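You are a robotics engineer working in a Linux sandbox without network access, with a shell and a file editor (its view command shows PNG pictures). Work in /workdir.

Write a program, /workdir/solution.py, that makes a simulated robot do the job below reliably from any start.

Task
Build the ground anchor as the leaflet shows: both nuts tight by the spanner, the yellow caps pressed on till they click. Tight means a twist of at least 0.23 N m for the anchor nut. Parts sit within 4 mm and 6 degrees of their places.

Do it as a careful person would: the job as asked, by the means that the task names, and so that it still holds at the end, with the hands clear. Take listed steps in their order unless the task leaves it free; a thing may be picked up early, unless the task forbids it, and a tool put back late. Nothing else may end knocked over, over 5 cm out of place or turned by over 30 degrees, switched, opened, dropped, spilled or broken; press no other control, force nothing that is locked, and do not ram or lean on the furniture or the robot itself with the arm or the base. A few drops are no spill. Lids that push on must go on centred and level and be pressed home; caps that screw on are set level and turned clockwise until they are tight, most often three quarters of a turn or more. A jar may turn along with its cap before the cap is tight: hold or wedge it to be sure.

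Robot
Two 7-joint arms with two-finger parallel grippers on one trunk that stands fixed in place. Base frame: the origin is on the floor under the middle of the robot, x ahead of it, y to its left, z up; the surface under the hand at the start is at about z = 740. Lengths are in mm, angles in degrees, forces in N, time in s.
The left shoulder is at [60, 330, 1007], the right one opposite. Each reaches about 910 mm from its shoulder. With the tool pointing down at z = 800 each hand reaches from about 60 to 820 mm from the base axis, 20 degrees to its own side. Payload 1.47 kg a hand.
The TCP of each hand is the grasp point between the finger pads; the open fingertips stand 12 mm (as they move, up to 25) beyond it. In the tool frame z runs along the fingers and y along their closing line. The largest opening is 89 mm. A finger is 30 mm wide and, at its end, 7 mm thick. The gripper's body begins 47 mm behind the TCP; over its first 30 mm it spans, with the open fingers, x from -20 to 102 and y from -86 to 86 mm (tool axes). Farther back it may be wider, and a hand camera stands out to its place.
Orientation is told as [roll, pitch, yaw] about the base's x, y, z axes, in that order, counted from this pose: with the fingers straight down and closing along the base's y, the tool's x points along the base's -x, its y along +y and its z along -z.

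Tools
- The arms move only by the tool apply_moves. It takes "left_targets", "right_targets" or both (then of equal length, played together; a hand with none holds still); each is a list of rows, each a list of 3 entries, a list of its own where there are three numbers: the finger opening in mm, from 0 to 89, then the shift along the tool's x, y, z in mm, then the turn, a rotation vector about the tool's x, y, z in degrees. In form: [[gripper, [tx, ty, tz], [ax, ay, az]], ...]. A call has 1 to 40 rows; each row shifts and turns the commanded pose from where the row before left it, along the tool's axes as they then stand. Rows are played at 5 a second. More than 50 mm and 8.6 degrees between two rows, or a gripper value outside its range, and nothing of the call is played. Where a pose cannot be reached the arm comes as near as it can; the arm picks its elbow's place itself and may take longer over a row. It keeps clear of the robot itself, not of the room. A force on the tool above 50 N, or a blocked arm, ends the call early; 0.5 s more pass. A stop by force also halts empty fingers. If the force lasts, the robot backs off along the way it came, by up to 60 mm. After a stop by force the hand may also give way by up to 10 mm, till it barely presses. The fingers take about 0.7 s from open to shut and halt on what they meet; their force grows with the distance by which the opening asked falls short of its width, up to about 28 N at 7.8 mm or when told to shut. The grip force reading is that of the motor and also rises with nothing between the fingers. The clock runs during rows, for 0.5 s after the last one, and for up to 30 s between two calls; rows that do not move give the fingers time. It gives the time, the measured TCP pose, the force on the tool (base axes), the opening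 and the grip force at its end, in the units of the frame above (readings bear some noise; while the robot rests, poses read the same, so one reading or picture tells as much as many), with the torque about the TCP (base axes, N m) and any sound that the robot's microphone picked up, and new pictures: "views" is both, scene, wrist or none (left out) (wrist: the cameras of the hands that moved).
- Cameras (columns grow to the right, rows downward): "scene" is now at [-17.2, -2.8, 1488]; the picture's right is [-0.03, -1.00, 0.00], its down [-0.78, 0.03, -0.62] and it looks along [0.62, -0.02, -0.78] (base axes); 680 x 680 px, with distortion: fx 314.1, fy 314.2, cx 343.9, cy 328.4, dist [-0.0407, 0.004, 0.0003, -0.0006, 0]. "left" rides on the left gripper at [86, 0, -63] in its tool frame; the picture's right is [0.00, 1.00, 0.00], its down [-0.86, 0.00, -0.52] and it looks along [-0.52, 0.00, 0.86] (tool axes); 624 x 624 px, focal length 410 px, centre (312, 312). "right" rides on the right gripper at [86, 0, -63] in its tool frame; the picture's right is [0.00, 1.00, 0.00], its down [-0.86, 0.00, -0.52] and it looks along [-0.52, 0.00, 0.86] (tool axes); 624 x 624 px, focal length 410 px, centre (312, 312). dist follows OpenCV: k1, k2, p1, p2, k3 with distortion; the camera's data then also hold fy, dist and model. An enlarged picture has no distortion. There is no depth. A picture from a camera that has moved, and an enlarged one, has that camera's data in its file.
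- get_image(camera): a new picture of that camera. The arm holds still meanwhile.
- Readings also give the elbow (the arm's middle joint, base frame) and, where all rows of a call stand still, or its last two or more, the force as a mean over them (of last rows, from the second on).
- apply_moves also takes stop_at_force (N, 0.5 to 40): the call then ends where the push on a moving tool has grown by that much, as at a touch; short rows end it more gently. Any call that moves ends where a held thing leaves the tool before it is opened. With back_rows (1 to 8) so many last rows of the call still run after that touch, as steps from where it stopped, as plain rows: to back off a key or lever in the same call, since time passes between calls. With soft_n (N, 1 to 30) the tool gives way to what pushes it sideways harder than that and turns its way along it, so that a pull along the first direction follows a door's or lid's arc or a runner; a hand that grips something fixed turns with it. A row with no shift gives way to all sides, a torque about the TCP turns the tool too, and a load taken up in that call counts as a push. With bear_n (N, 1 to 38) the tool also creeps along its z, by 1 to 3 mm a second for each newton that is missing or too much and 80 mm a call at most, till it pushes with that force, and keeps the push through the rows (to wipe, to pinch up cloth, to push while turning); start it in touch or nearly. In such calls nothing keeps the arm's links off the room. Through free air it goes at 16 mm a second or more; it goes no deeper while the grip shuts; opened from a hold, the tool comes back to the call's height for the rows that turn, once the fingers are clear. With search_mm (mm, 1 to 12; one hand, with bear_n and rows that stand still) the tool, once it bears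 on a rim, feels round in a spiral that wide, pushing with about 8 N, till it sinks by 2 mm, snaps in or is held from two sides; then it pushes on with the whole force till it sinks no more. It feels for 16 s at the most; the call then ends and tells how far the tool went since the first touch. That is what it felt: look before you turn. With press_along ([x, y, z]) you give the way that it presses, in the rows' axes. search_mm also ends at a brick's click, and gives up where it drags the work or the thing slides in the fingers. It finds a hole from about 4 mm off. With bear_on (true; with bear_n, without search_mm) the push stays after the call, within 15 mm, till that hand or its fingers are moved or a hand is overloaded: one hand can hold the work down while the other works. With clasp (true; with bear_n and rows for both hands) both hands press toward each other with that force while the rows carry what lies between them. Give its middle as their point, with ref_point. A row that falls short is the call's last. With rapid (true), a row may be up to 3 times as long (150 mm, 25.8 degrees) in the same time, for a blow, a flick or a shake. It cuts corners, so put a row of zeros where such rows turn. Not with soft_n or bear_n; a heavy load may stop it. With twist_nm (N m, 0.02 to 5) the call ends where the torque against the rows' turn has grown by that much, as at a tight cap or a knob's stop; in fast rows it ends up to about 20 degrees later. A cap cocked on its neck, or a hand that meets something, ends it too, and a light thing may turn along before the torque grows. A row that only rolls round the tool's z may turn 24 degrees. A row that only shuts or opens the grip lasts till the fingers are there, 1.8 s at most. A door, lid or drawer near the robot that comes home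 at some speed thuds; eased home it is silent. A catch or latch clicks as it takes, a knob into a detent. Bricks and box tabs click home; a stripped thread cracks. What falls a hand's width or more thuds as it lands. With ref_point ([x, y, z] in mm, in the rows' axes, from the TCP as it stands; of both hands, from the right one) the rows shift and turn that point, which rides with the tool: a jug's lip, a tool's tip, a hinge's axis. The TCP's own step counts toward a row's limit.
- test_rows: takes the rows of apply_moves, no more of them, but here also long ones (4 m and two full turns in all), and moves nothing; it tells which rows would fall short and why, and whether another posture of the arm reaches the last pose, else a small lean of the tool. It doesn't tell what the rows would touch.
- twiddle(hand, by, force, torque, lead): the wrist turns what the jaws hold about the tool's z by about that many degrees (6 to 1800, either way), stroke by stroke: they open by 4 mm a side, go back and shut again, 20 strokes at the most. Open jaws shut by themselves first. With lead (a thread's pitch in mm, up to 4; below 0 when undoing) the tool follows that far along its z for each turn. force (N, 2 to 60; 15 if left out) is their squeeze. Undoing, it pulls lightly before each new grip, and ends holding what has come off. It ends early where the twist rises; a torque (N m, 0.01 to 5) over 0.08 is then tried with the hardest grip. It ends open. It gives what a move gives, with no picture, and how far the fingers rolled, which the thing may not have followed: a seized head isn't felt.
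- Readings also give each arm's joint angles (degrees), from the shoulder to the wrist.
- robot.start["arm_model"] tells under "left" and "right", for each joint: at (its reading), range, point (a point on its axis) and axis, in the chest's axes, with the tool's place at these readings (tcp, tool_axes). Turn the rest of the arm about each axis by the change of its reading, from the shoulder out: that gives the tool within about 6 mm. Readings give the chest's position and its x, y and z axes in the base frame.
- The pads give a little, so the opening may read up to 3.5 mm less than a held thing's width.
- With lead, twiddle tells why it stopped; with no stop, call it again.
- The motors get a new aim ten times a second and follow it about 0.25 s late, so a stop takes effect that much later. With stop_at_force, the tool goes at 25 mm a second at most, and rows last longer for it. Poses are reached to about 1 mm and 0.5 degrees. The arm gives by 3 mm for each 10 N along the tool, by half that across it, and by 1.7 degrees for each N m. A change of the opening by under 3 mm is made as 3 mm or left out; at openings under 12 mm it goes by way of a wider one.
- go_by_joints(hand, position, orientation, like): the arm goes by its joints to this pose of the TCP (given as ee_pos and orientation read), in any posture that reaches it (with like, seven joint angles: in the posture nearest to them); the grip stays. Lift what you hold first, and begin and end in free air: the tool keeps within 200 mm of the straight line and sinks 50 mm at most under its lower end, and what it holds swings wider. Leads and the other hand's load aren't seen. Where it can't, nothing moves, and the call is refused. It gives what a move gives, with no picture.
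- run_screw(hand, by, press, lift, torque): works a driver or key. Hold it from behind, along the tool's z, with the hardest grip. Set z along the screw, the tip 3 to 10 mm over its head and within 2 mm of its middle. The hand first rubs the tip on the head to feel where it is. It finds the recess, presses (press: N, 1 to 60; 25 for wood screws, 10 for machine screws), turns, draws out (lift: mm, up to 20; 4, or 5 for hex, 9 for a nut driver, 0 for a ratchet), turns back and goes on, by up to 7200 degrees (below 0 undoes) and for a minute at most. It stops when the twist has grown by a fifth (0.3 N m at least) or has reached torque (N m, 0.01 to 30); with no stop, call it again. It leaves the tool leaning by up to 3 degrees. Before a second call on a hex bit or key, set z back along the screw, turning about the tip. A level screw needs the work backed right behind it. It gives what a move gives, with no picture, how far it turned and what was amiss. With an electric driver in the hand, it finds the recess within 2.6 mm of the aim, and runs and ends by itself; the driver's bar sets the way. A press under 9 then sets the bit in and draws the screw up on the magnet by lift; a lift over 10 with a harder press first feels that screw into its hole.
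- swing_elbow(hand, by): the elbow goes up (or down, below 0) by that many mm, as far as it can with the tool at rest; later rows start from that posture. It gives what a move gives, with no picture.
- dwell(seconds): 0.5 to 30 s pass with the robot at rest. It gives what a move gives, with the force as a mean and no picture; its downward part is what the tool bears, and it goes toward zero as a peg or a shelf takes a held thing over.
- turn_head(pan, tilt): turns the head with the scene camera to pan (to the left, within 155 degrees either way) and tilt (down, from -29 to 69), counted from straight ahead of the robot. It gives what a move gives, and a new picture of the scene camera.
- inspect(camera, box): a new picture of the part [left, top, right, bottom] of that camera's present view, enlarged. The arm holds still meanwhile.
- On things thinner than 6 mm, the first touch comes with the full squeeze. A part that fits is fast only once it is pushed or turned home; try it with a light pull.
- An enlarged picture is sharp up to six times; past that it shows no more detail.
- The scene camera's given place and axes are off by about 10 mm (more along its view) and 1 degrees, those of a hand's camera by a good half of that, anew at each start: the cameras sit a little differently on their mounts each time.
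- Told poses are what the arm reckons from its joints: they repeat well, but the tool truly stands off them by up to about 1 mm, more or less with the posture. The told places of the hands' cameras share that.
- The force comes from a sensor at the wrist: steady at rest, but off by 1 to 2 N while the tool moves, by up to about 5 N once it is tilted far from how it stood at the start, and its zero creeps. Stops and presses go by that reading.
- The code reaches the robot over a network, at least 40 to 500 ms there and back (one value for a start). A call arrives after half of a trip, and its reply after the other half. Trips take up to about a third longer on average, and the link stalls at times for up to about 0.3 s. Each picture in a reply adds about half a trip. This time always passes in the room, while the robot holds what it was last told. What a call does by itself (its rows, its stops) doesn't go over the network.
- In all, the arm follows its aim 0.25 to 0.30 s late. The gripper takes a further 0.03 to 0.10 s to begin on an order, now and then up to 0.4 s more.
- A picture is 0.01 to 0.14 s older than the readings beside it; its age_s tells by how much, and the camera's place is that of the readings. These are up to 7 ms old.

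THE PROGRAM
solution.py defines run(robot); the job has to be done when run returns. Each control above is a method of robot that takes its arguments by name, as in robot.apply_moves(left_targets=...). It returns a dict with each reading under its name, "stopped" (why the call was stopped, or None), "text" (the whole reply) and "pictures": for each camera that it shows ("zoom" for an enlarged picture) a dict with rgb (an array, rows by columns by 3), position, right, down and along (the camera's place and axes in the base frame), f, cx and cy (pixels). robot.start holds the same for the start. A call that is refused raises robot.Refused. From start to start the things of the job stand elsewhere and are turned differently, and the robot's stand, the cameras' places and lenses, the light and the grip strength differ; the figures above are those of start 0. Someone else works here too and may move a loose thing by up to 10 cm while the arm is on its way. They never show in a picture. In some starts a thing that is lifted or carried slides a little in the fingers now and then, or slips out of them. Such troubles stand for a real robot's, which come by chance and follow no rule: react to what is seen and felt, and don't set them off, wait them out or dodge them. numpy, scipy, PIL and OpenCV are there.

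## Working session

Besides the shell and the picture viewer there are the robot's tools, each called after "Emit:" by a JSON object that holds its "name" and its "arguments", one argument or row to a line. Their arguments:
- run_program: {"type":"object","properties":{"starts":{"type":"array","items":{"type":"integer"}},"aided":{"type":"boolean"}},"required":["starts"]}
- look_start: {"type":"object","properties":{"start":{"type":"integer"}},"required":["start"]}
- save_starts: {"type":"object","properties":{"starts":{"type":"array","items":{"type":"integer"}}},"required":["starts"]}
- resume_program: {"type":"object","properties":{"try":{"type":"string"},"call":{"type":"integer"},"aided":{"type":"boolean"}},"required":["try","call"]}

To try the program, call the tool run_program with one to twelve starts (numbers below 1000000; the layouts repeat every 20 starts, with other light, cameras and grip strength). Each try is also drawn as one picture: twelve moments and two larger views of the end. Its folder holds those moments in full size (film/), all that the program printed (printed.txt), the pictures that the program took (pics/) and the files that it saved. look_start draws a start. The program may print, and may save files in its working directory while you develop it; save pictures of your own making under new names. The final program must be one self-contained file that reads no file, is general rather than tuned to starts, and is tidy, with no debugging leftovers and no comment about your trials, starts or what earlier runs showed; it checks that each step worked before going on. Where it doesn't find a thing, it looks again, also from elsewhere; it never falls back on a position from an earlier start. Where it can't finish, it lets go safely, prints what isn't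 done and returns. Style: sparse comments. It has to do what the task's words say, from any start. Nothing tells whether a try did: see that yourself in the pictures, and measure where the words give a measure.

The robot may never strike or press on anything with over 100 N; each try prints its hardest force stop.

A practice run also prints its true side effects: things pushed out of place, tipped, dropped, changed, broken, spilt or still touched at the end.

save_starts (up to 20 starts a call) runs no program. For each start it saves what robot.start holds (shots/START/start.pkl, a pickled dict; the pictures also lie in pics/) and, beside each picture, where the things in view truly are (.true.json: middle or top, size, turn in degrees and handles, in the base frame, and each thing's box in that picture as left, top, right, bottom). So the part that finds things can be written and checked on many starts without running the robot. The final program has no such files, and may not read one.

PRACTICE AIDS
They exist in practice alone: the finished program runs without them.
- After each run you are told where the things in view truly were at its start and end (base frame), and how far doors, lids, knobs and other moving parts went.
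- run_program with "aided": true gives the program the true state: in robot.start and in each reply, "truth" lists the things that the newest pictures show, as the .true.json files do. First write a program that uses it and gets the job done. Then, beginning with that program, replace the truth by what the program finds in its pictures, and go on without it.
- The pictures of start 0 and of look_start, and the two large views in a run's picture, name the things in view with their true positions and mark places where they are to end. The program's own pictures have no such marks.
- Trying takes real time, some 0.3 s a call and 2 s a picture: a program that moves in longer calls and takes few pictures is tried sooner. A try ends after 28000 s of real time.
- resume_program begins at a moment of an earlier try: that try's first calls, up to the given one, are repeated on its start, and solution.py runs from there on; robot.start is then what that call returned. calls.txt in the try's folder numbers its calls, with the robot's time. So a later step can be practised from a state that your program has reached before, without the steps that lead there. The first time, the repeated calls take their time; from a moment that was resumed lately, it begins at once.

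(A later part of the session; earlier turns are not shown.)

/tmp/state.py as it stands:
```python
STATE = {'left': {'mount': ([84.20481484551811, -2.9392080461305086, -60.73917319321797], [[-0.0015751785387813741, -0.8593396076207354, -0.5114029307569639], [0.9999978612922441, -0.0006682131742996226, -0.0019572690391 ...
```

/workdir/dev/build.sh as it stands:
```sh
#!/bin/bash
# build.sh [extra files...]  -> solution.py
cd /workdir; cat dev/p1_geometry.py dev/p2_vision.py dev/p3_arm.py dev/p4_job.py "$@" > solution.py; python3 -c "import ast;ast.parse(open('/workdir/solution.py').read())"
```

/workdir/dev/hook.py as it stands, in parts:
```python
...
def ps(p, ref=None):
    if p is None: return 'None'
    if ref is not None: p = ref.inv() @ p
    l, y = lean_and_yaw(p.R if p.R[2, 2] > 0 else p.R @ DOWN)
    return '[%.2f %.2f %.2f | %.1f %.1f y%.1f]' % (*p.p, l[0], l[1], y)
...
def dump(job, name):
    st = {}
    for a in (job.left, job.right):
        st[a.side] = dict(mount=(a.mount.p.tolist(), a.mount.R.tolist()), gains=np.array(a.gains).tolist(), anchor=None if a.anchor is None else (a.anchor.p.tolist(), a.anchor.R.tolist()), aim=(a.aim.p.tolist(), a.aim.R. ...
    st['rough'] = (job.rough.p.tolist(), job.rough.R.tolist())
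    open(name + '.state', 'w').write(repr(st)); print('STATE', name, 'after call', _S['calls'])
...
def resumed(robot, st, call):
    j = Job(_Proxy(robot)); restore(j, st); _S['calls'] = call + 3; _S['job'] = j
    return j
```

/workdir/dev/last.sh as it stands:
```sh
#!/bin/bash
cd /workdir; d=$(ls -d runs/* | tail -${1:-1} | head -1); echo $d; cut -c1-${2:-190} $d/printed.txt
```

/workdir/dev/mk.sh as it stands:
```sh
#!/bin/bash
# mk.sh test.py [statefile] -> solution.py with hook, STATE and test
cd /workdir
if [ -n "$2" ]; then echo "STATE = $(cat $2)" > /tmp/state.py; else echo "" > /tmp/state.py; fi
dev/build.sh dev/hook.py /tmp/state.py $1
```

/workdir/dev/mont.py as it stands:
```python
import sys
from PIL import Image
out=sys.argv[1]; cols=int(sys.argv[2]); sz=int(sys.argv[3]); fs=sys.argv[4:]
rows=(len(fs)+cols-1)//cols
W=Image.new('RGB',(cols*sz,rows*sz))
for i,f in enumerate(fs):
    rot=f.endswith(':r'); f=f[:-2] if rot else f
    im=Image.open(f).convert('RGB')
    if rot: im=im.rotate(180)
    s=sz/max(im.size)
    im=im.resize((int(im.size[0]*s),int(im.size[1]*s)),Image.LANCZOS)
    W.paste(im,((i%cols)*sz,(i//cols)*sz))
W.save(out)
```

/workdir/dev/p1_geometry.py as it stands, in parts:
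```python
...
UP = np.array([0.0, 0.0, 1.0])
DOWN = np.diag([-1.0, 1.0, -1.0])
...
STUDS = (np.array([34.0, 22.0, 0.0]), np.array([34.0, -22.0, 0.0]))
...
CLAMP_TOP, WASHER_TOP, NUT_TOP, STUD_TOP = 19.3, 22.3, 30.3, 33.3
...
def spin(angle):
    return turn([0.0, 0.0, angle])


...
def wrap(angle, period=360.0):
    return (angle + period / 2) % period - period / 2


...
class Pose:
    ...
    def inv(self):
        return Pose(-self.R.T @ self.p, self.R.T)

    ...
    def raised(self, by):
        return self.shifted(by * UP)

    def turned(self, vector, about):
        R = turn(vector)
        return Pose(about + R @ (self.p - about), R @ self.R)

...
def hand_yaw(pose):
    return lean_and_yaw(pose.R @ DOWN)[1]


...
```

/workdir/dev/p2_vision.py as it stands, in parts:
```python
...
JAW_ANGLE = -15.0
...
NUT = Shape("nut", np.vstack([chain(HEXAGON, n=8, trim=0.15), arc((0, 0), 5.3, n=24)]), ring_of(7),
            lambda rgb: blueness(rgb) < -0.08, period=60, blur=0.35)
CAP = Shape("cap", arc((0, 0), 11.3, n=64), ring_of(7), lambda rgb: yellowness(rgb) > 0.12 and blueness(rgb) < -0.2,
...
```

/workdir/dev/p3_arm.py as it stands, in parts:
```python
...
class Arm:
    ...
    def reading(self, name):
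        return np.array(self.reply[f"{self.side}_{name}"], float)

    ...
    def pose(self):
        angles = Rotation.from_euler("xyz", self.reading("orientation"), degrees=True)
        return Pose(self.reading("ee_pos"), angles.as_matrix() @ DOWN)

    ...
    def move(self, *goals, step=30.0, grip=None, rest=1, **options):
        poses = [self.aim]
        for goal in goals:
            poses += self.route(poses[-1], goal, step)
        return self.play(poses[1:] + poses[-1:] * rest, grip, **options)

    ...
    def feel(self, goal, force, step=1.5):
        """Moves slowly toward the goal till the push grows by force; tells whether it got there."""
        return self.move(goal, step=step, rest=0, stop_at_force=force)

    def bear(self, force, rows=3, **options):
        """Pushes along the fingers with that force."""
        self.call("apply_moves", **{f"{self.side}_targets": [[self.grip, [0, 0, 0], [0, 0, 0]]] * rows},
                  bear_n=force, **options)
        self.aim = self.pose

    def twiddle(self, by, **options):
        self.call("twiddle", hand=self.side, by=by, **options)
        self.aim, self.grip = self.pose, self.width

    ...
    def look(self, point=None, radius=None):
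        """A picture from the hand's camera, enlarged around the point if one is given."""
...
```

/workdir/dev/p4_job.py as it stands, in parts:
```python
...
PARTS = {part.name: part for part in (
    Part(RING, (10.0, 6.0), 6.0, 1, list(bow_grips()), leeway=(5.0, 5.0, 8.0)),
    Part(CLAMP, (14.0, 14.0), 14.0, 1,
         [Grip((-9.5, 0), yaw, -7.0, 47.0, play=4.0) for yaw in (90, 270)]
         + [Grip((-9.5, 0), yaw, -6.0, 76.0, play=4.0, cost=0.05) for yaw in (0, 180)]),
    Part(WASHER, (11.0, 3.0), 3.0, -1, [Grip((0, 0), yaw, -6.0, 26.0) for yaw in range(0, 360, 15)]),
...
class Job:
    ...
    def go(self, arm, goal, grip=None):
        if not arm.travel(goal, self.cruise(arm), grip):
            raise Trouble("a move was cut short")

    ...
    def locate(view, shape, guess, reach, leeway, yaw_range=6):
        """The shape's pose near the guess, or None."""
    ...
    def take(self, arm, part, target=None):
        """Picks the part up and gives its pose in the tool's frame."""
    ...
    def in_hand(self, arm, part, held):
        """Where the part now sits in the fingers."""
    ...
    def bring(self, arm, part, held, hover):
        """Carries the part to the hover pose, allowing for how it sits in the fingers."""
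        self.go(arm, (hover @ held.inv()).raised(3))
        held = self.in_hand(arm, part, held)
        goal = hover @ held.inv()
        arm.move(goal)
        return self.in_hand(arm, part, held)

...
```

View /tmp/m.png

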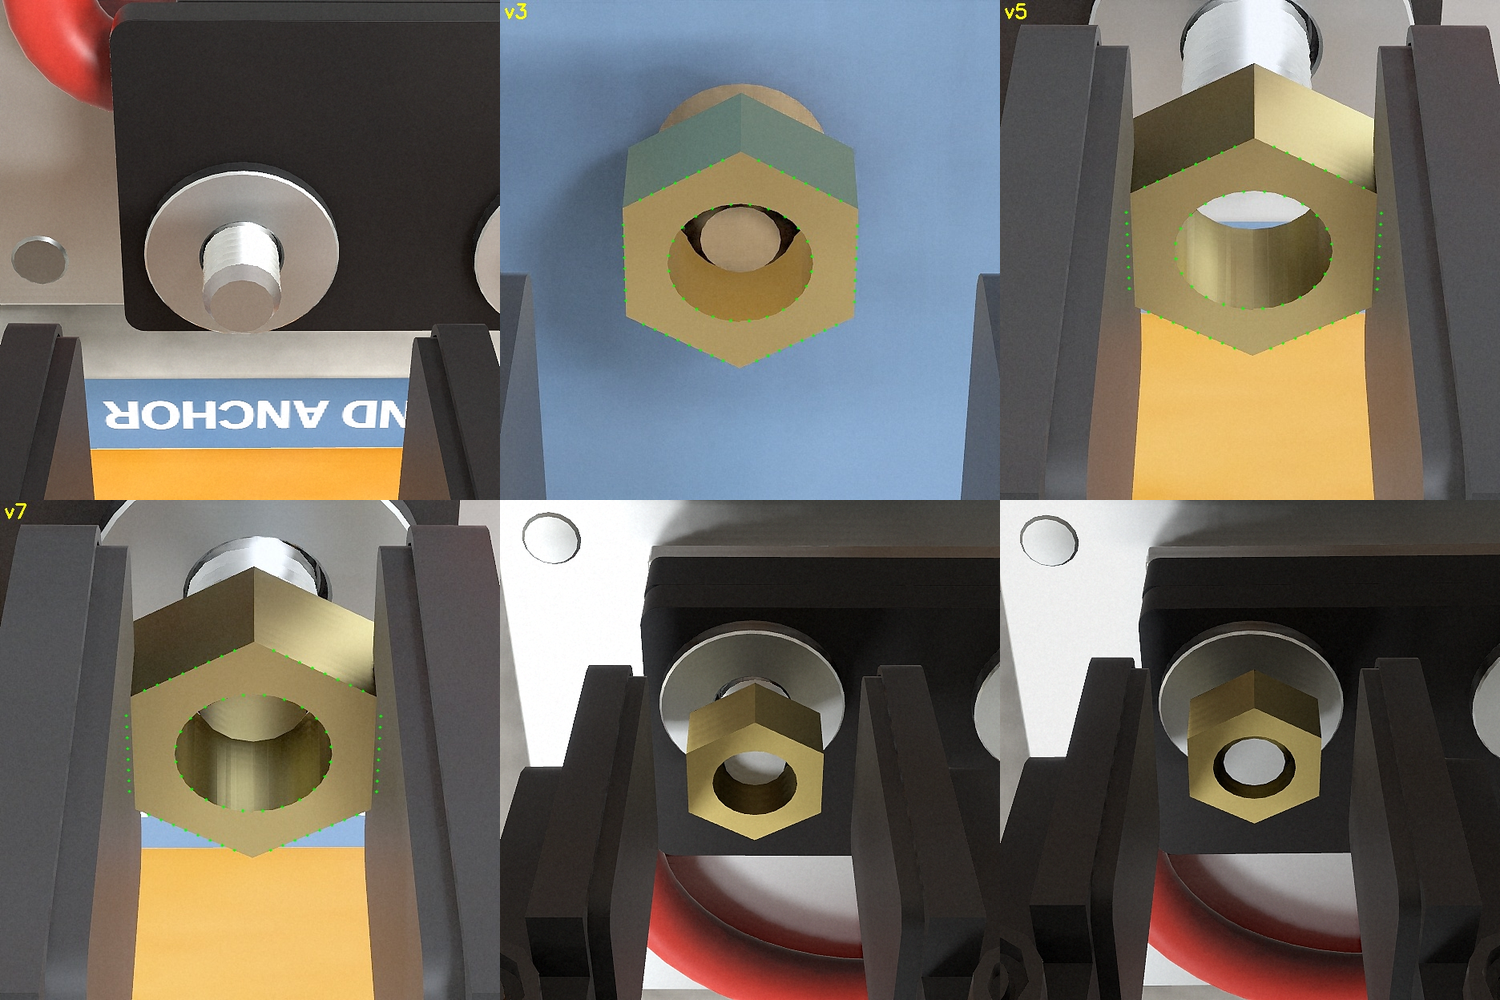

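```bash
cd /workdir; cat > dev/t2.py <<'E'
def run(robot):
    j=resumed(robot,STATE,133); a=j.right; A=a.anchor; a.aim=a.pose; a.grip=26
    s=STUDS[0]; part=PARTS['nut']; target=A@Pose(s+NUT_TOP*UP)
    def see(z):
        v=a.look(target.p+z*UP,20); p=j.locate(v,NUT,Pose(target.p+z*UP,spin(hand_yaw(a.pose))),4,(0.7,3,.5),30); print('nut',ps(p,target)); return p
    z=4.5
    for i in range(5):
        p=see(z); z=p.p[2]-target.p[2]
        a.move(a.aim.raised(3),Pose([*p.p[:2],p.p[2]+18.8],a.aim.R))
        a.twiddle(360,lead=1.5,torque=0.06); z-=1.5
        if 'stop' in a.reply['text'].lower() or a.reply['stopped']: print(a.reply['stopped']); break
    see(0)
    dump(j,'nut0')
    s=STUDS[1]; target=A@Pose(s+NUT_TOP*UP)
    a.move(a.aim.raised(30))
    held=j.take(a,part)
    target=A@Pose(s+NUT_TOP*UP); target=Pose(target.p, spin(A.yaw + (Pose(R=DOWN) @ held).yaw))
    held=j.bring(a,part,held,target.raised(11+5))
    goal=target@held.inv(); print('goal',ps(goal))
    ok=a.feel(goal.raised(5),3); print('ok',ok,'short',a.pose.p[2]-goal.p[2])
    a.bear(6); print('short',a.pose.p[2]-goal.p[2])
    a.twiddle(1080,lead=1.5,torque=0.06); print('short',a.pose.p[2]-goal.p[2])
    p=see(4.5); a.move(a.aim.raised(3),Pose([*p.p[:2],p.p[2]+18.8],a.aim.R))
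    a.twiddle(1800,lead=1.5,torque=0.06); print('short',a.pose.p[2]-goal.p[2])
    see(0); a.move(a.aim.raised(30)); 
    dump(j,'nut1')
E
dev/mk.sh dev/t2.py runs/007_start2/clamp.state
```

```text
(no output)
```

Emit:
{"name": "resume_program", "arguments": {
  "try": "009_start2",
  "call": 133
}}

```text
start 2: the program ran to its end; ended at 541 s after 34 calls; force stops 0; side effects: none; picture: runs/010_start2/film.png
truly, at the start (base frame, mm): anchor ring middle [457.0, 196.0, 763.0], turned -162.0 degrees; ring clamp middle [355.0, 230.0, 758.0], turned -90.0 degrees; thick washer middle [480.0, -145.0, 760.0], turned -90.0 degrees; thick washer middle [480.0, -215.0, 760.0], turned -90.0 degrees; anchor nut middle [410.0, -145.0, 761.0], turned -90.0 degrees; nut cap middle [340.0, -145.0, 759.0], turned -90.0 degrees; anchor nut middle [410.0, -215.0, 761.0], turned -90.0 degrees; nut cap middle [340.0, -215.0, 759.0], turned -90.0 degrees; anchor slab middle [412.0, 20.0, 789.0], turned -90.0 degrees; ground anchor board middle [390.0, 20.0, 752.0], turned -90.0 degrees; fitting spanner middle [280.0, -11.0, 764.0], turned -90.0 degrees; anchor leaflet middle [712.0, 26.0, 873.0], turned -98.0 degrees
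truly, at the end (base frame, mm): anchor ring middle [394.0, 19.0, 799.0], turned -90.0 degrees; ring clamp middle [436.0, 20.0, 805.0], turned -90.0 degrees; thick washer middle [445.0, 43.0, 813.0], turned -89.0 degrees; thick washer middle [445.0, -1.0, 813.0], turned -91.0 degrees; anchor nut middle [445.0, 43.0, 819.0], turned -81.0 degrees; nut cap middle [340.0, -145.0, 759.0], turned -90.0 degrees; anchor nut middle [445.0, -1.0, 819.0], turned 0.0 degrees; nut cap middle [340.0, -215.0, 759.0], turned -90.0 degrees; anchor slab middle [413.0, 21.0, 789.0], turned -90.0 degrees; ground anchor board middle [390.0, 20.0, 752.0], turned -90.0 degrees; fitting spanner middle [280.0, -11.0, 764.0], turned -90.0 degrees; anchor leaflet middle [712.0, 26.0, 873.0], turned -98.0 degrees
88.9] o[0.1 22.2 0.8] F[0.2 0.0 -0.1] T[0.01 0.03 0.0] w88.7/0.0
    v5 nut [409.91 -215.13 765.42 | -0.0 -0.0 y0.3] sup 0.97 col True
  #150 t401.8 r apply p[409.4 -214.5 810.3] o[0.2 0.1 0.3] F[-0.1 0.1 -0.1] T[-0.01 -0.02 -0.01] w26.8/0.0
    v6 nut [409.28 -215.62 765.21 | -0.1 0.1 y0.6] sup 1.00 col True tool [-0.05 -1.29 -45.09 | -0.3 0.0 y0.3]
  #152 t403.5 r apply p[409.2 -215.6 797.9] o[-0.3 0.1 0.8] F[0.0 0.1 0.1] T[-0.01 -0.01 -0.01] w26.8/0.1
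  #153 t405.1 r apply p[409.7 -215.7 783.8] o[-0.3 0.1 0.8] F[-0.1 0.0 0.0] T[0.01 -0.02 -0.01] w26.8/0.2
  #154 t406.9 r apply p[409.8 -215.7 784.0] o[-0.3 0.1 0.3] F[0.0 0.1 0.0] T[-0.01 -0.01 -0.02] w16.7/24.5
  #155 t408.1 r apply p[409.5 -215.1 798.0] o[-0.3 0.1 0.3] F[-0.2 -0.1 -0.3] T[0.01 -0.05 -0.01] w16.7/23.4
  #156 t411.5 r apply p[444.9 -2.4 861.7] o[0.0 0.1 0.8] F[0.0 0.0 0.0] T[0.01 -0.01 -0.02] w16.7/23.8
    v7 nut [444.90 -2.55 843.00 | 0.2 0.1 y1.3] sup 0.76 col True tool [0.03 -0.16 -18.70 | 0.2 0.0 y0.5]
  #158 t413.1 r apply p[444.8 -2.3 858.3] o[0.0 0.1 0.3] F[-0.1 0.1 0.0] T[0.0 -0.03 -0.01] w16.7/23.8
    v8 nut [444.79 -2.46 839.60 | 0.2 0.2 y0.7] sup 0.80 col True tool [0.03 -0.16 -18.70 | 0.2 0.0 y0.4]
goal [444.49 -1.77 842.08 | -0.2 -0.0 y0.6]
  #160 t415.7 r apply p[444.6 -2.4 851.2] o[0.0 0.1 0.2] F[0.5 0.1 0.2] T[-0.01 0.03 -0.02] w16.7/23.8 stopped in row 7 (right hand): touch
ok False short 9.116255661547939
  #161 t417.2 r apply p[444.4 -2.4 851.2] o[-0.1 -0.4 0.3] F[-0.8 -2.3 7.2] T[-0.08 0.05 0.0] w16.7/24.2
short 9.116255661547939
  #162 t478.0 r twidd p[445.1 -2.1 848.4] o[0.7 0.1 -179.5] F[-0.1 0.1 -0.3] T[-0.01 -0.02 -0.02] w26.4/0.1 fingers rolled: 1080.0 strokes: 7
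short 6.316255661547871
    v9 nut [445.24 -2.28 828.16 | -0.2 0.0 y1.0] sup 1.00 col True tool [-0.11 -0.06 -20.24 | -0.5 -0.1 y-179.5]
nut [0.71 -0.30 4.77 | -0.2 0.0 y-0.0]
  #164 t479.9 r apply p[444.9 -1.8 846.3] o[0.7 0.1 -179.5] F[-0.4 0.1 -0.2] T[-0.01 -0.08 -0.01] w26.4/0.0
  #165 t539.4 r twidd p[445.5 -1.7 844.0] o[0.5 0.8 90.0] F[-0.1 -0.1 -0.3] T[0.03 -0.03 -0.02] w26.4/0.1 fingers rolled: 990.0 strokes: 7
short 1.9162556615478934
    v10 nut [445.41 -2.27 823.99 | -0.1 0.1 y30.6] sup 0.89 col False tool [-0.31 -0.09 -20.02 | -0.4 -0.7 y-59.4]
    v10 nut [445.00 -1.55 827.75 | -0.1 0.0 y34.8] sup 0.19 col False tool [0.37 0.36 -16.25 | -0.5 -0.7 y-55.2]
nut None
  #167 t541.1 r apply p[444.6 -1.9 874.6] o[0.5 0.7 90.0] F[0.0 0.0 -0.3] T[0.01 0.0 -0.02] w26.4/0.0
STATE nut1 after call 167
```

```bash
cd /workdir; dev/last.sh 1 260 | head -24; cd runs/010_start2; python3 ../../dev/mont.py /tmp/m.png 3 500 o003.jpg o004.jpg o010.jpg
```

```text
runs/010_start2
    v1 nut [445.28 41.47 827.76 | -0.2 0.1 y0.1] sup 0.99 col True tool [0.04 -0.11 -19.84 | -0.2 -0.4 y-179.4]
nut [1.24 -0.55 4.37 | -0.2 0.1 y-0.5]
  #138 t301.4 r apply p[444.8 41.6 847.2] o[0.4 0.3 179.6] F[0.3 0.1 0.1] T[-0.01 0.04 -0.01] w26.4/0.1
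  #139 t328.2 r twidd p[445.6 41.8 845.8] o[0.7 0.5 179.0] F[0.0 0.0 0.0] T[0.02 0.01 -0.02] w26.4/0.0 fingers rolled: 360.0 strokes: 3
    v2 nut [445.22 41.63 826.35 | -0.2 0.1 y-0.6] sup 0.99 col True tool [0.53 -0.05 -19.45 | -0.5 -0.5 y-179.5]
nut [1.18 -0.39 2.96 | -0.2 0.1 y-1.2]
  #141 t330.1 r apply p[444.7 42.0 844.9] o[0.7 0.4 179.0] F[0.0 0.1 0.1] T[-0.01 0.0 -0.02] w26.4/0.0
  #142 t356.9 r twidd p[445.3 41.8 844.1] o[0.9 0.4 179.0] F[0.0 0.0 0.0] T[0.01 -0.01 -0.01] w26.4/0.1 fingers rolled: 360.0 strokes: 3
    v3 nut [445.21 41.54 824.90 | -0.2 0.1 y-0.5] sup 0.94 col True tool [0.21 -0.05 -19.20 | -0.7 -0.5 y-179.5]
nut [1.17 -0.48 1.51 | -0.2 0.1 y-1.2]
  #144 t358.7 r apply p[445.7 41.9 843.8] o[0.9 0.4 179.0] F[-0.1 0.0 0.1] T[0.02 -0.01 -0.02] w26.4/0.1
  #145 t391.6 r twidd p[445.1 42.1 842.4] o[0.8 -0.5 -111.0] F[0.1 -0.1 0.2] T[0.03 0.0 -0.01] w26.4/0.1 fingers rolled: 311.0 strokes: 4 stopped: the twist at the wrist rose to the torque asked for
the twist at the wrist rose to the torque asked for
    v4 nut [445.06 41.71 823.55 | -0.1 -0.1 y-110.8] sup 0.90 col True tool [0.21 -0.15 -18.85 | -0.6 0.4 y0.3]
nut [1.02 -0.31 0.16 | -0.1 -0.1 y-111.4]
STATE nut0 after call 146
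  #147 t393.3 r apply p[444.5 41.9 872.5] o[0.8 -0.5 -111.0] F[-0.3 -0.1 -0.2] T[0.02 -0.06 -0.01] w26.4/0.1
  #148 t397.7 r apply p[412.9 -188.1 988.9] o[0.1 22.2 0.8] F[0.2 0.0 -0.1] T[0.01 0.03 0.0] w88.7/0.0
    v5 nut [409.91 -215.13 765.42 | -0.0 -0.0 y0.3] sup 0.97 col True
  #150 t401.8 r apply p[409.4 -214.5 810.3] o[0.2 0.1 0.3] F[-0.1 0.1 -0.1] T[-0.01 -0.02 -0.01] w26.8/0.0
    v6 nut [409.28 -215.62 765.21 | -0.1 0.1 y0.6] sup 1.00 col True tool [-0.05 -1.29 -45.09 | -0.3 0.0 y0.3]
  #152 t403.5 r apply p[409.2 -215.6 797.9] o[-0.3 0.1 0.8] F[0.0 0.1 0.1] T[-0.01 -0.01 -0.01] w26.8/0.1
  #153 t405.1 r apply p[409.7 -215.7 783.8] o[-0.3 0.1 0.8] F[-0.1 0.0 0.0] T[0.01 -0.02 -0.01] w26.8/0.2
```

View /tmp/m.png

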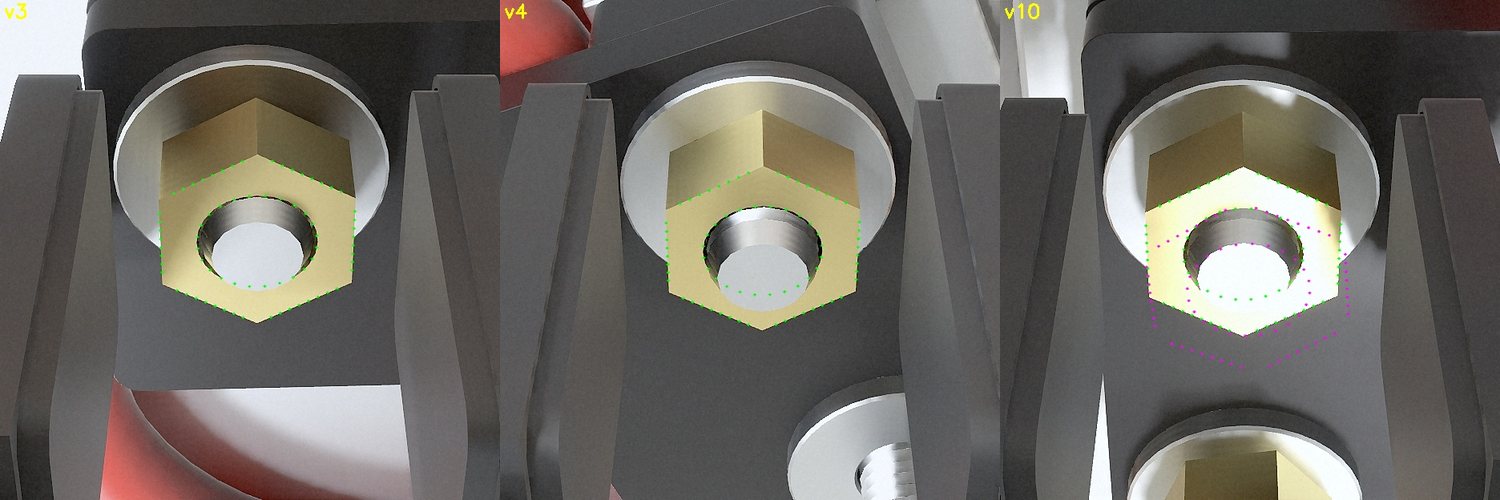

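```bash
cd /workdir; sed -i 's/lambda rgb: blueness(rgb) < -0.08, period=60/lambda rgb: blueness(rgb) < -0.08 or rgb.max() > 235, period=60/' dev/p2_vision.py
cat > dev/t2.py <<'E'
def run(robot):
    j=resumed(robot,STATE,165); a=j.right; A=a.anchor; a.aim=a.pose; a.grip=26
    a.twiddle(720,lead=1.5,torque=0.06)
    a.move(a.aim.raised(30))
    part=PARTS['spanner']
    held=j.take(a,part); print('found',ps(j.found_at),ps(held.inv()))
    s=STUDS[0]; nut=A@Pose(s+NUT_TOP*UP)
    top=nut.p[2]-8+0.7+7
    def sp(nut,yaw,back,z): 
        R=spin(yaw); return Pose([*(nut.p+spin(yaw+JAW_ANGLE)@[-back,0,0])[:2],top+z],R)
    j.go(a,sp(nut,15,26,15)@held.inv())
    held=j.in_hand(a,part,held)
    v=a.look(nut.p,20); nut=j.locate(v,NUT,nut,4,(2,0.3,.5),30); print('nut',ps(nut))
    yaw=25+wrap(nut.yaw-JAW_ANGLE-25,60)
    j.go(a,sp(nut,yaw,26,15)@held.inv())
    a.move(sp(nut,yaw,26,0)@held.inv())
    held=j.in_hand(a,part,held)
    v=a.look(nut.p,20); nut=j.locate(v,NUT,nut,4,(2,0.3,.5),5); print('nut',ps(nut))
    yaw=25+wrap(nut.yaw-JAW_ANGLE-25,60)
    a.move(sp(nut,yaw,22,0)@held.inv())
    print('HELD',held.p.tolist(),held.R.tolist(),nut.p.tolist(),nut.R.tolist())
    dump(j,'before')
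    base=a.reading('force'),a.reading('ft_torque')
    ok=a.feel(sp(nut,yaw,1.2,0)@held.inv(),8); print(ok,ps(a.pose@held,nut))
    a.look(nut.p,25)
    def tw():
        F,T=a.reading('force')-base[0],a.reading('ft_torque')-base[1]
        return T[2]+np.cross(a.pose.p-nut.p,F)[2]/1000
    print('tw',tw())
    for i in range(30):
        a.move(a.aim.turned([0,0,-2],nut.p),rest=2); print(i,'tw %.3f'%tw(), ps(a.pose@held,nut))
        if abs(tw())>0.7 or 'crack' in a.reply['text']: break
    a.look(nut.p,25)
E
dev/mk.sh dev/t2.py runs/007_start2/clamp.state
```

```text
(no output)
```

Emit:
{"name": "resume_program", "arguments": {
  "try": "010_start2",
  "call": 165
}}

```text
start 2: the program ran to its end; ended at 633 s after 42 calls; force stops 0; side effects: anchor spanner is still touched; picture: runs/011_start2/film.png
truly, at the start (base frame, mm): anchor ring middle [457.0, 196.0, 763.0], turned -162.0 degrees; ring clamp middle [355.0, 230.0, 758.0], turned -90.0 degrees; thick washer middle [480.0, -145.0, 760.0], turned -90.0 degrees; thick washer middle [480.0, -215.0, 760.0], turned -90.0 degrees; anchor nut middle [410.0, -145.0, 761.0], turned -90.0 degrees; nut cap middle [340.0, -145.0, 759.0], turned -90.0 degrees; anchor nut middle [410.0, -215.0, 761.0], turned -90.0 degrees; nut cap middle [340.0, -215.0, 759.0], turned -90.0 degrees; anchor slab middle [412.0, 20.0, 789.0], turned -90.0 degrees; ground anchor board middle [390.0, 20.0, 752.0], turned -90.0 degrees; fitting spanner middle [280.0, -11.0, 764.0], turned -90.0 degrees; anchor leaflet middle [712.0, 26.0, 873.0], turned -98.0 degrees
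truly, at the end (base frame, mm): anchor ring middle [395.0, 20.0, 799.0], turned -90.0 degrees; ring clamp middle [437.0, 21.0, 805.0], turned -90.0 degrees; thick washer middle [445.0, 43.0, 813.0], turned -92.0 degrees; thick washer middle [445.0, -1.0, 813.0], turned -91.0 degrees; anchor nut middle [445.0, 43.0, 819.0], turned -113.0 degrees; nut cap middle [340.0, -145.0, 759.0], turned -90.0 degrees; anchor nut middle [445.0, -1.0, 819.0], turned -82.0 degrees; nut cap middle [340.0, -215.0, 759.0], turned -90.0 degrees; fitting spanner middle [371.0, 59.0, 820.0], turned -11.0 degrees; anchor slab middle [413.0, 21.0, 789.0], turned -90.0 degrees; ground anchor board middle [390.0, 20.0, 752.0], turned -90.0 degrees; anchor leaflet middle [712.0, 26.0, 873.0], turned -98.0 degrees
t610.6 r apply p[375.4 22.0 840.0] o[-1.2 -0.5 -162.3] F[-4.1 -1.1 -0.1] T[-0.15 -0.01 0.12] w14.4/27.9
2 tw 0.116 [-3.09 -0.22 -1.60 | 0.0 0.2 y9.1]
  #192 t612.0 r apply p[374.7 24.8 840.1] o[-0.9 -0.7 -164.3] F[-3.6 -1.6 -1.1] T[-0.12 0.06 0.03] w14.4/28.0
3 tw 0.082 [-3.10 0.16 -1.73 | -0.3 0.4 y7.1]
  #193 t613.5 r apply p[374.3 27.0 840.0] o[-1.0 -0.5 -166.1] F[-3.1 -0.7 -2.2] T[-0.15 0.13 0.11] w14.4/28.2
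4 tw 0.115 [-2.91 0.27 -1.59 | -0.1 0.2 y5.3]
  #194 t615.0 r apply p[374.0 29.6 840.2] o[-0.8 -0.4 -168.2] F[-2.7 -1.8 -2.7] T[-0.05 0.03 0.09] w14.4/27.6
5 tw 0.186 [-2.63 0.29 -1.27 | -0.3 0.1 y3.2]
  #195 t616.4 r apply p[373.5 31.9 840.4] o[-1.0 -0.6 -170.1] F[-4.8 -3.1 -0.5] T[-0.17 0.0 0.07] w14.4/27.5
6 tw 0.242 [-2.79 0.41 -1.31 | -0.1 0.3 y1.3]
  #196 t617.8 r apply p[373.2 34.2 840.0] o[-1.2 -0.6 -172.1] F[-2.9 -0.8 -1.9] T[-0.16 0.11 0.23] w14.4/28.3
7 tw 0.266 [-2.77 0.37 -1.72 | 0.1 0.3 y-0.7]
  #197 t619.2 r apply p[373.3 36.7 840.0] o[-0.9 -0.5 -173.9] F[-2.8 -1.5 -2.0] T[-0.14 0.07 0.18] w14.4/27.9
8 tw 0.273 [-2.35 0.56 -1.59 | -0.2 0.2 y-2.5]
  #198 t620.6 r apply p[373.1 39.2 840.3] o[-1.1 -0.6 -175.9] F[-2.9 -1.2 -2.7] T[0.15 0.14 0.14] w14.4/27.7
9 tw 0.219 [-2.39 0.72 -1.41 | 0.0 0.3 y-4.5]
  #199 t622.1 r apply p[373.0 41.8 840.3] o[-1.0 -0.7 -178.0] F[-3.3 -2.5 -2.3] T[-0.06 0.11 0.17] w14.4/28.0
10 tw 0.349 [-2.41 0.76 -1.53 | -0.1 0.5 y-6.6]
  #200 t623.5 r apply p[373.0 43.6 840.1] o[-1.1 -0.5 -179.7] F[-2.9 -1.9 -2.6] T[-0.14 0.28 0.19] w14.4/28.5
11 tw 0.331 [-2.38 0.53 -1.49 | 0.0 0.2 y-8.3]
  #201 t624.9 r apply p[373.3 46.5 840.2] o[-1.0 -0.6 178.0] F[-3.1 -1.4 -3.8] T[0.11 0.05 0.17] w14.4/28.0
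12 tw 0.284 [-2.18 0.59 -1.51 | -0.1 0.4 y-10.6]
  #202 t626.3 r apply p[373.6 48.7 840.2] o[-1.0 -0.5 176.4] F[-2.9 -2.0 -3.0] T[-0.09 0.21 0.16] w14.4/27.6
13 tw 0.321 [-1.93 0.83 -1.39 | -0.1 0.3 y-12.2]
  #203 t627.7 r apply p[373.8 51.4 840.5] o[-0.9 -0.6 174.2] F[-2.5 -1.0 -3.7] T[0.02 0.08 0.2] w14.4/28.4
14 tw 0.294 [-2.02 0.87 -1.21 | -0.1 0.4 y-14.4]
  #204 t629.1 r apply p[374.4 53.5 840.2] o[-1.1 -0.5 172.2] F[-3.9 -3.9 -0.4] T[-0.21 0.22 0.35] w14.4/28.1
15 tw 0.667 [-1.74 0.59 -1.39 | 0.1 0.3 y-16.4]
  #205 t630.5 r apply p[374.6 55.9 840.5] o[-1.2 -0.7 170.2] F[-3.6 -3.1 -2.3] T[-0.14 -0.04 0.42] w14.4/28.4
16 tw 0.686 [-1.99 0.69 -1.34 | 0.2 0.4 y-18.4]
  #206 t631.9 r apply p[375.2 58.6 840.4] o[-1.0 -0.5 168.2] F[-4.5 -4.4 -0.8] T[-0.01 0.01 0.42] w14.4/27.7
17 tw 0.798 [-1.79 0.92 -1.19 | -0.0 0.3 y-20.4]
```

```bash
cd /workdir; dev/last.sh 1 220 | head -34; cd runs/011_start2; ls *.jpg v*.png; python3 ../../dev/mont.py /tmp/m.png 3 500 o001.jpg o002.jpg o003.jpg o005.jpg v007.png v008.png
```

```text
runs/011_start2
  #169 t563.4 r twidd p[445.6 -1.9 843.5] o[0.9 -0.7 -171.9] F[0.0 -0.2 -0.4] T[0.05 0.0 -0.02] w26.4/0.1 fingers rolled: 62.0 strokes: 3 stopped: the twist at the wrist rose to the torque asked for
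  #170 t564.6 r apply p[445.4 -1.8 873.8] o[0.8 -0.7 -171.9] F[-0.2 -0.1 -0.2] T[0.03 -0.03 -0.01] w26.4/0.1
  #171 t570.7 r apply p[309.8 15.3 987.9] o[0.2 22.2 0.7] F[0.1 0.0 -0.3] T[0.0 0.04 0.0] w88.7/0.0
    v1 spanner [281.05 -83.86 767.74 | -0.1 0.1 y-89.5] sup 0.88 col True
  #173 t585.2 r apply p[282.7 -13.6 810.8] o[-0.1 0.1 90.8] F[-0.1 0.0 -0.3] T[0.03 -0.02 -0.01] w23.6/0.0
    v2 spanner [280.81 -84.13 768.06 | -0.2 0.2 y-89.1] sup 0.76 col True tool [-70.42 2.96 -42.86 | 0.3 0.1 y-179.9]
    v2 spanner [280.88 -84.04 767.91 | -0.3 0.3 y-89.6] sup 0.84 col True tool [-70.33 2.89 -43.02 | 0.4 0.1 y179.6]
  #175 t587.0 r apply p[282.8 -13.5 799.4] o[0.4 0.0 90.3] F[-0.1 0.1 -0.3] T[0.01 -0.02 -0.01] w23.6/0.0
  #176 t588.6 r apply p[282.4 -14.6 784.7] o[0.4 0.1 90.3] F[0.0 0.1 0.0] T[0.01 0.0 -0.01] w23.6/0.1
  #177 t590.5 r apply p[282.3 -14.6 784.6] o[0.5 0.6 90.3] F[0.3 -0.1 -0.3] T[0.02 0.05 -0.01] w14.4/28.2
  #178 t591.7 r apply p[282.6 -14.3 798.0] o[0.4 0.6 90.3] F[-0.2 -0.5 -1.7] T[0.06 -0.02 -0.01] w14.4/27.6
found [280.88 -84.04 767.91 | -0.3 0.3 y-89.6] [-69.35 1.85 17.01 | -0.2 -0.3 y179.9]
  #179 t596.3 r apply p[350.5 26.2 855.1] o[0.3 0.3 -165.1] F[0.0 -0.3 -1.4] T[0.06 0.01 -0.01] w14.4/27.8
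    v3 spanner [417.42 42.62 837.88 | -1.6 -2.3 y15.7] sup 0.90 col True tool [-68.80 1.23 -17.61 | 1.9 1.5 y-179.1]
    v4 nut [445.05 42.60 823.58 | -0.1 -0.0 y9.3] sup 1.00 col True tool [-95.42 8.26 -32.09 | -0.2 -0.3 y174.5]
nut [445.05 42.60 823.58 | -0.1 -0.0 y9.3]
  #182 t599.0 r apply p[355.8 11.5 857.5] o[-2.0 -1.5 -156.2] F[-0.1 0.1 -1.5] T[0.0 -0.03 -0.01] w14.4/27.4
  #183 t600.2 r apply p[356.5 12.1 842.6] o[-2.0 -1.5 -156.3] F[-0.1 0.1 -1.4] T[0.01 -0.01 0.0] w14.4/28.1
    v5 spanner [419.86 39.10 823.65 | 0.2 1.4 y24.4] sup 0.85 col True tool [-69.33 1.35 -17.14 | 1.3 0.3 y-179.3]
    v6 nut [444.62 42.81 823.83 | -0.2 -0.0 y9.3] sup 1.00 col True tool [-93.48 7.88 -16.10 | 2.2 1.4 y165.6]
nut [444.62 42.81 823.83 | -0.2 -0.0 y9.3]
  #186 t602.4 r apply p[358.8 13.1 840.8] o[-1.2 0.1 -156.3] F[-0.1 -0.1 -1.5] T[0.03 -0.02 -0.01] w14.4/27.5
HELD [69.33180905023971, 1.3485379808577989, 17.136948885415677] [[0.9999162374179755, -0.012099548609183098, -0.004595549078495039], [-0.012199028339421509, -0.99967747912898, -0.022273783466263925], [-0.004324564192242
STATE before after call 186
  #187 t606.0 r apply p[377.5 15.0 840.1] o[-1.2 -0.1 -156.3] F[-4.0 -1.7 0.8] T[0.02 -0.05 -0.03] w14.4/27.9
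True [-3.36 -0.32 -1.01 | 0.1 -0.2 y15.1]
tw -0.021062513134401467
  #189 t607.8 r apply p[376.9 17.3 840.1] o[-1.1 -0.4 -158.1] F[-3.5 -0.9 -1.6] T[-0.04 0.02 0.03] w14.4/27.6
0 tw 0.007 [-3.18 -0.12 -1.37 | -0.0 0.1 y13.3]
  #190 t609.2 r apply p[376.0 19.9 840.1] o[-1.0 -0.5 -160.3] F[-2.7 -0.4 -2.2] T[-0.14 0.05 0.09] w14.4/28.1
1 tw 0.061 [-3.18 -0.06 -1.49 | -0.2 0.2 y11.1]
  #191 t610.6 r apply p[375.4 22.0 840.0] o[-1.2 -0.5 -162.3] F[-4.1 -1.1 -0.1] T[-0.15 -0.01 0.12] w14.4/27.9
2 tw 0.116 [-3.09 -0.22 -1.60 | 0.0 0.2 y9.1]
o001.jpg
o002.jpg
o003.jpg
o004.jpg
o005.jpg
o006.jpg
v001.png
v002.png
v003.png
v004.png
v005.png
v006.png
v007.png
v008.png
```

View /tmp/m.png

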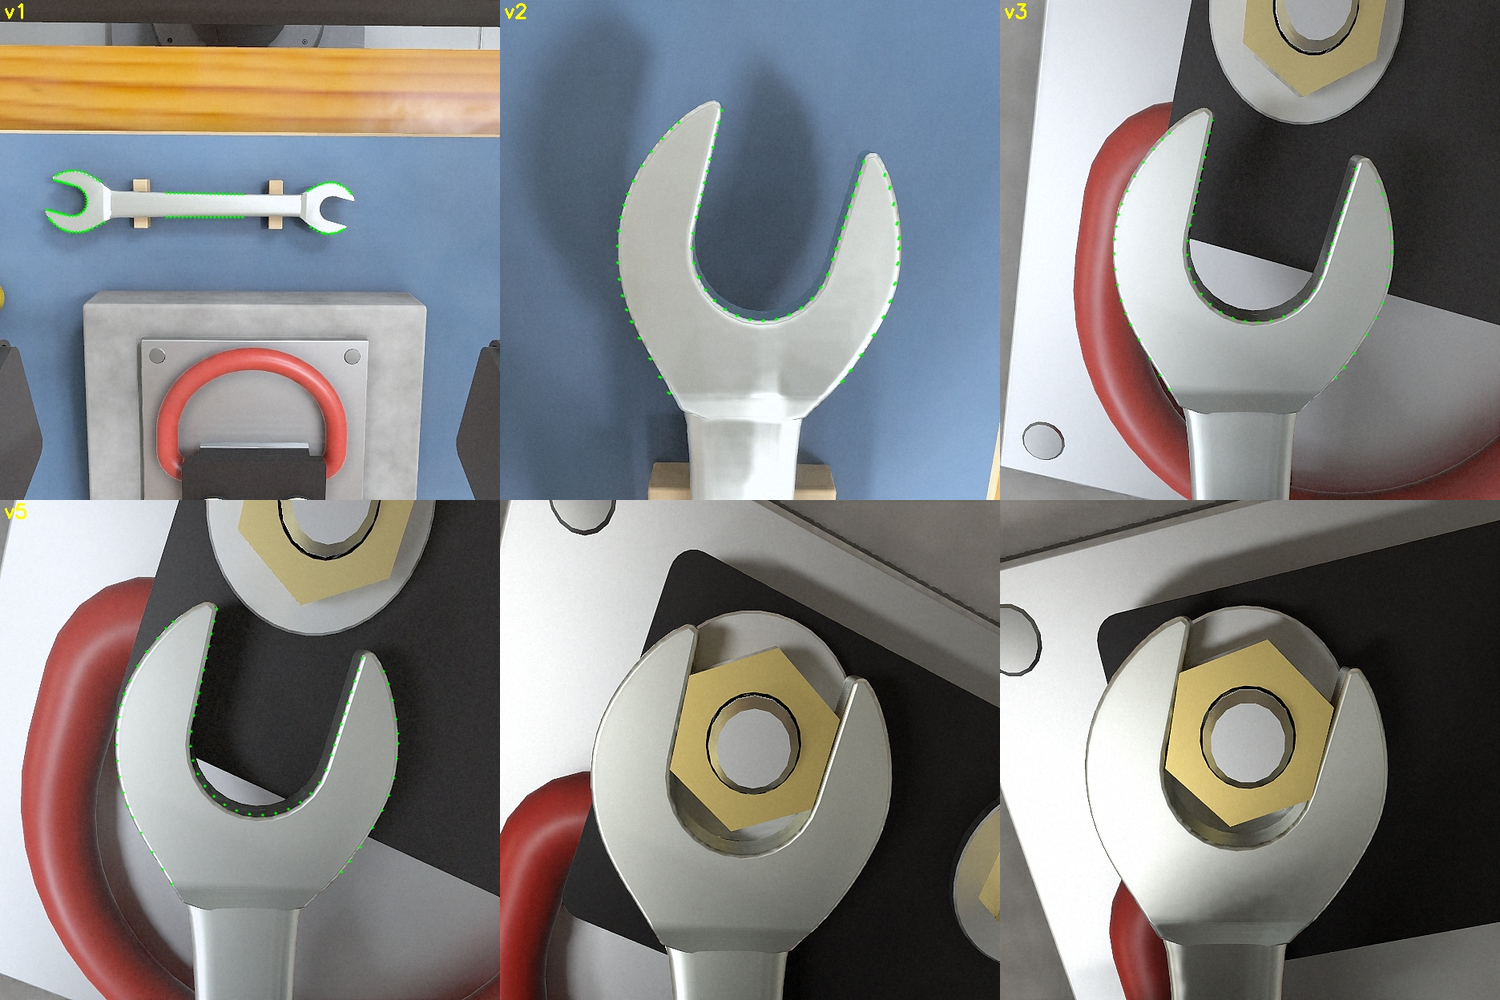

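```bash
cd /workdir; grep HELD runs/011_start2/printed.txt; cat > dev/t2.py <<'E'
def run(robot):
    j=resumed(robot,STATE,206); a=j.right; A=a.anchor; a.grip=3.5; a.aim=a.pose
    print([t for t in robot.get_image(camera='right').get('truth',[]) if 'nut' in t['name']])
    nut=Pose([444.62,42.81,823.83])
    base=np.array([-0.1,-0.1,-1.5]),np.array([0.03,-0.02,-0.01])
    def tw():
        F,T=a.reading('force')-base[0],a.reading('ft_torque')-base[1]
        return T[2]+np.cross(a.pose.p-nut.p,F)[2]/1000
    for i in range(14):
        a.move(a.aim.turned([0,0,-1.5],nut.p),rest=2); print(i,'tw %.3f'%tw())
        if abs(tw())>3 or 'crack' in a.reply['text']: break
    a.look(nut.p,25)
E
dev/mk.sh dev/t2.py runs/007_start2/clamp.state
```

```text
HELD [69.33180905023971, 1.3485379808577989, 17.136948885415677] [[0.9999162374179755, -0.012099548609183098, -0.004595549078495039], [-0.012199028339421509, -0.99967747912898, -0.022273783466263925], [-0.004324564192242848, 0.02232797899009305, -0.9997413462985139]] [444.6171626128842, 42.80768546538877, 823.8299362576064] [[0.9868385079179901, -0.16170878899270516, -0.0001638679571503069], [0.1617086380365177, 0.9868348494752116, 0.0027011563469423773], [-0.0002750901109157777, -0.0026921039632384278, 0.9999963384441375]]
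```

Emit:
{"name": "resume_program", "arguments": {
  "try": "011_start2",
  "call": 206,
  "aided": true
}}

```text
start 2: the program ran to its end; ended at 655 s after 19 calls; force stops 0; side effects: anchor spanner is still touched; picture: runs/012_start2/film.png
truly, at the start (base frame, mm): anchor ring middle [457.0, 196.0, 763.0], turned -162.0 degrees; ring clamp middle [355.0, 230.0, 758.0], turned -90.0 degrees; thick washer middle [480.0, -145.0, 760.0], turned -90.0 degrees; thick washer middle [480.0, -215.0, 760.0], turned -90.0 degrees; anchor nut middle [410.0, -145.0, 761.0], turned -90.0 degrees; nut cap middle [340.0, -145.0, 759.0], turned -90.0 degrees; anchor nut middle [410.0, -215.0, 761.0], turned -90.0 degrees; nut cap middle [340.0, -215.0, 759.0], turned -90.0 degrees; anchor slab middle [412.0, 20.0, 789.0], turned -90.0 degrees; ground anchor board middle [390.0, 20.0, 752.0], turned -90.0 degrees; fitting spanner middle [280.0, -11.0, 764.0], turned -90.0 degrees; anchor leaflet middle [712.0, 26.0, 873.0], turned -98.0 degrees
truly, at the end (base frame, mm): anchor ring middle [395.0, 20.0, 799.0], turned -90.0 degrees; ring clamp middle [437.0, 21.0, 805.0], turned -91.0 degrees; thick washer middle [446.0, 44.0, 813.0], turned -95.0 degrees; thick washer middle [446.0, -1.0, 813.0], turned -92.0 degrees; anchor nut middle [446.0, 43.0, 819.0], turned -132.0 degrees; nut cap middle [340.0, -144.0, 759.0], turned -90.0 degrees; anchor nut middle [446.0, -1.0, 819.0], turned -82.0 degrees; nut cap middle [340.0, -214.0, 759.0], turned -90.0 degrees; fitting spanner middle [381.0, 83.0, 820.0], turned -31.0 degrees; anchor slab middle [413.0, 21.0, 789.0], turned -90.0 degrees; ground anchor board middle [390.0, 21.0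, 752.0], turned -90.0 degrees; anchor leaflet middle [712.0, 26.0, 873.0], turned -98.0 degrees
[{'name': 'anchor nut', 'centre': [446.0, 43.0, 819.0], 'size': [17.0, 20.0, 8.0], 'yaw': -113.0, 'tilt': 0, 'foot_top_z': [815.0, 823.0]}, {'name': 'nut cap', 'centre': [340.0, -145.0, 759.0], 'size': [26.0, 26.0, 17.0], 'yaw': -90.0, 'tilt': 0, 'foot_top_z': [751.0, 768.0]}, {'name': 'anchor nut', 'centre': [445.0, -1.0, 819.0], 'size': [17.0, 20.0, 8.0], 'yaw': -82.0, 'tilt': 0, 'foot_top_z': [815.0, 823.0]}, {'name': 'nut cap', 'centre': [340.0, -215.0, 759.0], 'size': [26.0, 26.0, 17.0], 'yaw': -90.0, 'tilt': 0, 'foot_top_z': [751.0, 768.0]}]
  #210 t635.9 r apply p[375.7 60.1 840.6] o[-1.1 -0.5 166.9] F[-3.3 -3.1 -2.4] T[-0.01 -0.03 0.42] w14.4/28.1
0 tw 0.692
  #211 t637.3 r apply p[376.3 62.0 840.5] o[-0.9 -0.5 165.5] F[-4.3 -5.0 -0.8] T[-0.03 0.12 0.46] w14.4/27.9
1 tw 0.885
  #212 t638.7 r apply p[376.7 63.7 840.5] o[-1.0 -0.5 164.0] F[-4.9 -5.6 -1.0] T[-0.16 0.0 0.33] w14.4/27.9
2 tw 0.814
  #213 t640.1 r apply p[377.4 65.5 840.7] o[-0.9 -0.5 162.6] F[-4.3 -5.5 -0.7] T[-0.02 -0.15 0.49] w14.4/27.9
3 tw 0.958
  #214 t641.5 r apply p[378.0 67.3 840.6] o[-1.0 -0.5 161.0] F[-3.2 -3.9 -1.6] T[-0.11 0.21 0.52] w14.4/27.9
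4 tw 0.859
  #215 t643.0 r apply p[378.8 69.0 840.8] o[-1.0 -0.5 159.4] F[-3.7 -4.3 -2.2] T[-0.17 -0.03 0.52] w14.8/28.2
5 tw 0.901
  #216 t644.3 r apply p[379.3 70.3 840.8] o[-1.0 -0.5 158.4] F[-4.8 -4.9 -1.4] T[-0.16 0.21 0.52] w14.8/28.0
6 tw 0.973
  #217 t645.8 r apply p[380.1 72.2 840.6] o[-0.8 -0.4 156.6] F[-4.7 -5.2 -0.9] T[-0.14 0.26 0.53] w14.8/27.8
7 tw 1.004
  #218 t647.1 r apply p[380.9 73.7 840.4] o[-0.9 -0.5 155.2] F[-4.5 -5.0 -1.2] T[-0.14 0.04 0.63] w14.8/28.0
8 tw 1.088
  #219 t648.5 r apply p[381.8 75.5 840.8] o[-1.0 -0.5 153.8] F[-5.1 -5.8 -0.9] T[-0.14 -0.05 0.6] w14.8/27.9
9 tw 1.132
  #220 t649.9 r apply p[382.6 77.0 840.6] o[-1.0 -0.5 152.4] F[-5.5 -6.0 -1.0] T[-0.16 0.06 0.69] w14.8/28.2
10 tw 1.251
  #221 t651.5 r apply p[383.5 78.7 840.3] o[-0.6 -0.3 151.1] F[-4.6 -6.2 -0.5] T[-0.14 0.08 0.59] w14.8/28.1
11 tw 1.134
  #222 t652.9 r apply p[384.5 80.2 840.7] o[-0.7 -0.4 149.4] F[-4.5 -4.4 -2.8] T[-0.09 -0.16 0.79] w14.8/28.3
12 tw 1.223
  #223 t654.4 r apply p[385.2 81.4 840.5] o[-0.7 -0.4 148.3] F[-5.8 -5.6 -0.2] T[-0.13 0.16 0.73] w14.8/27.6
13 tw 1.287
```

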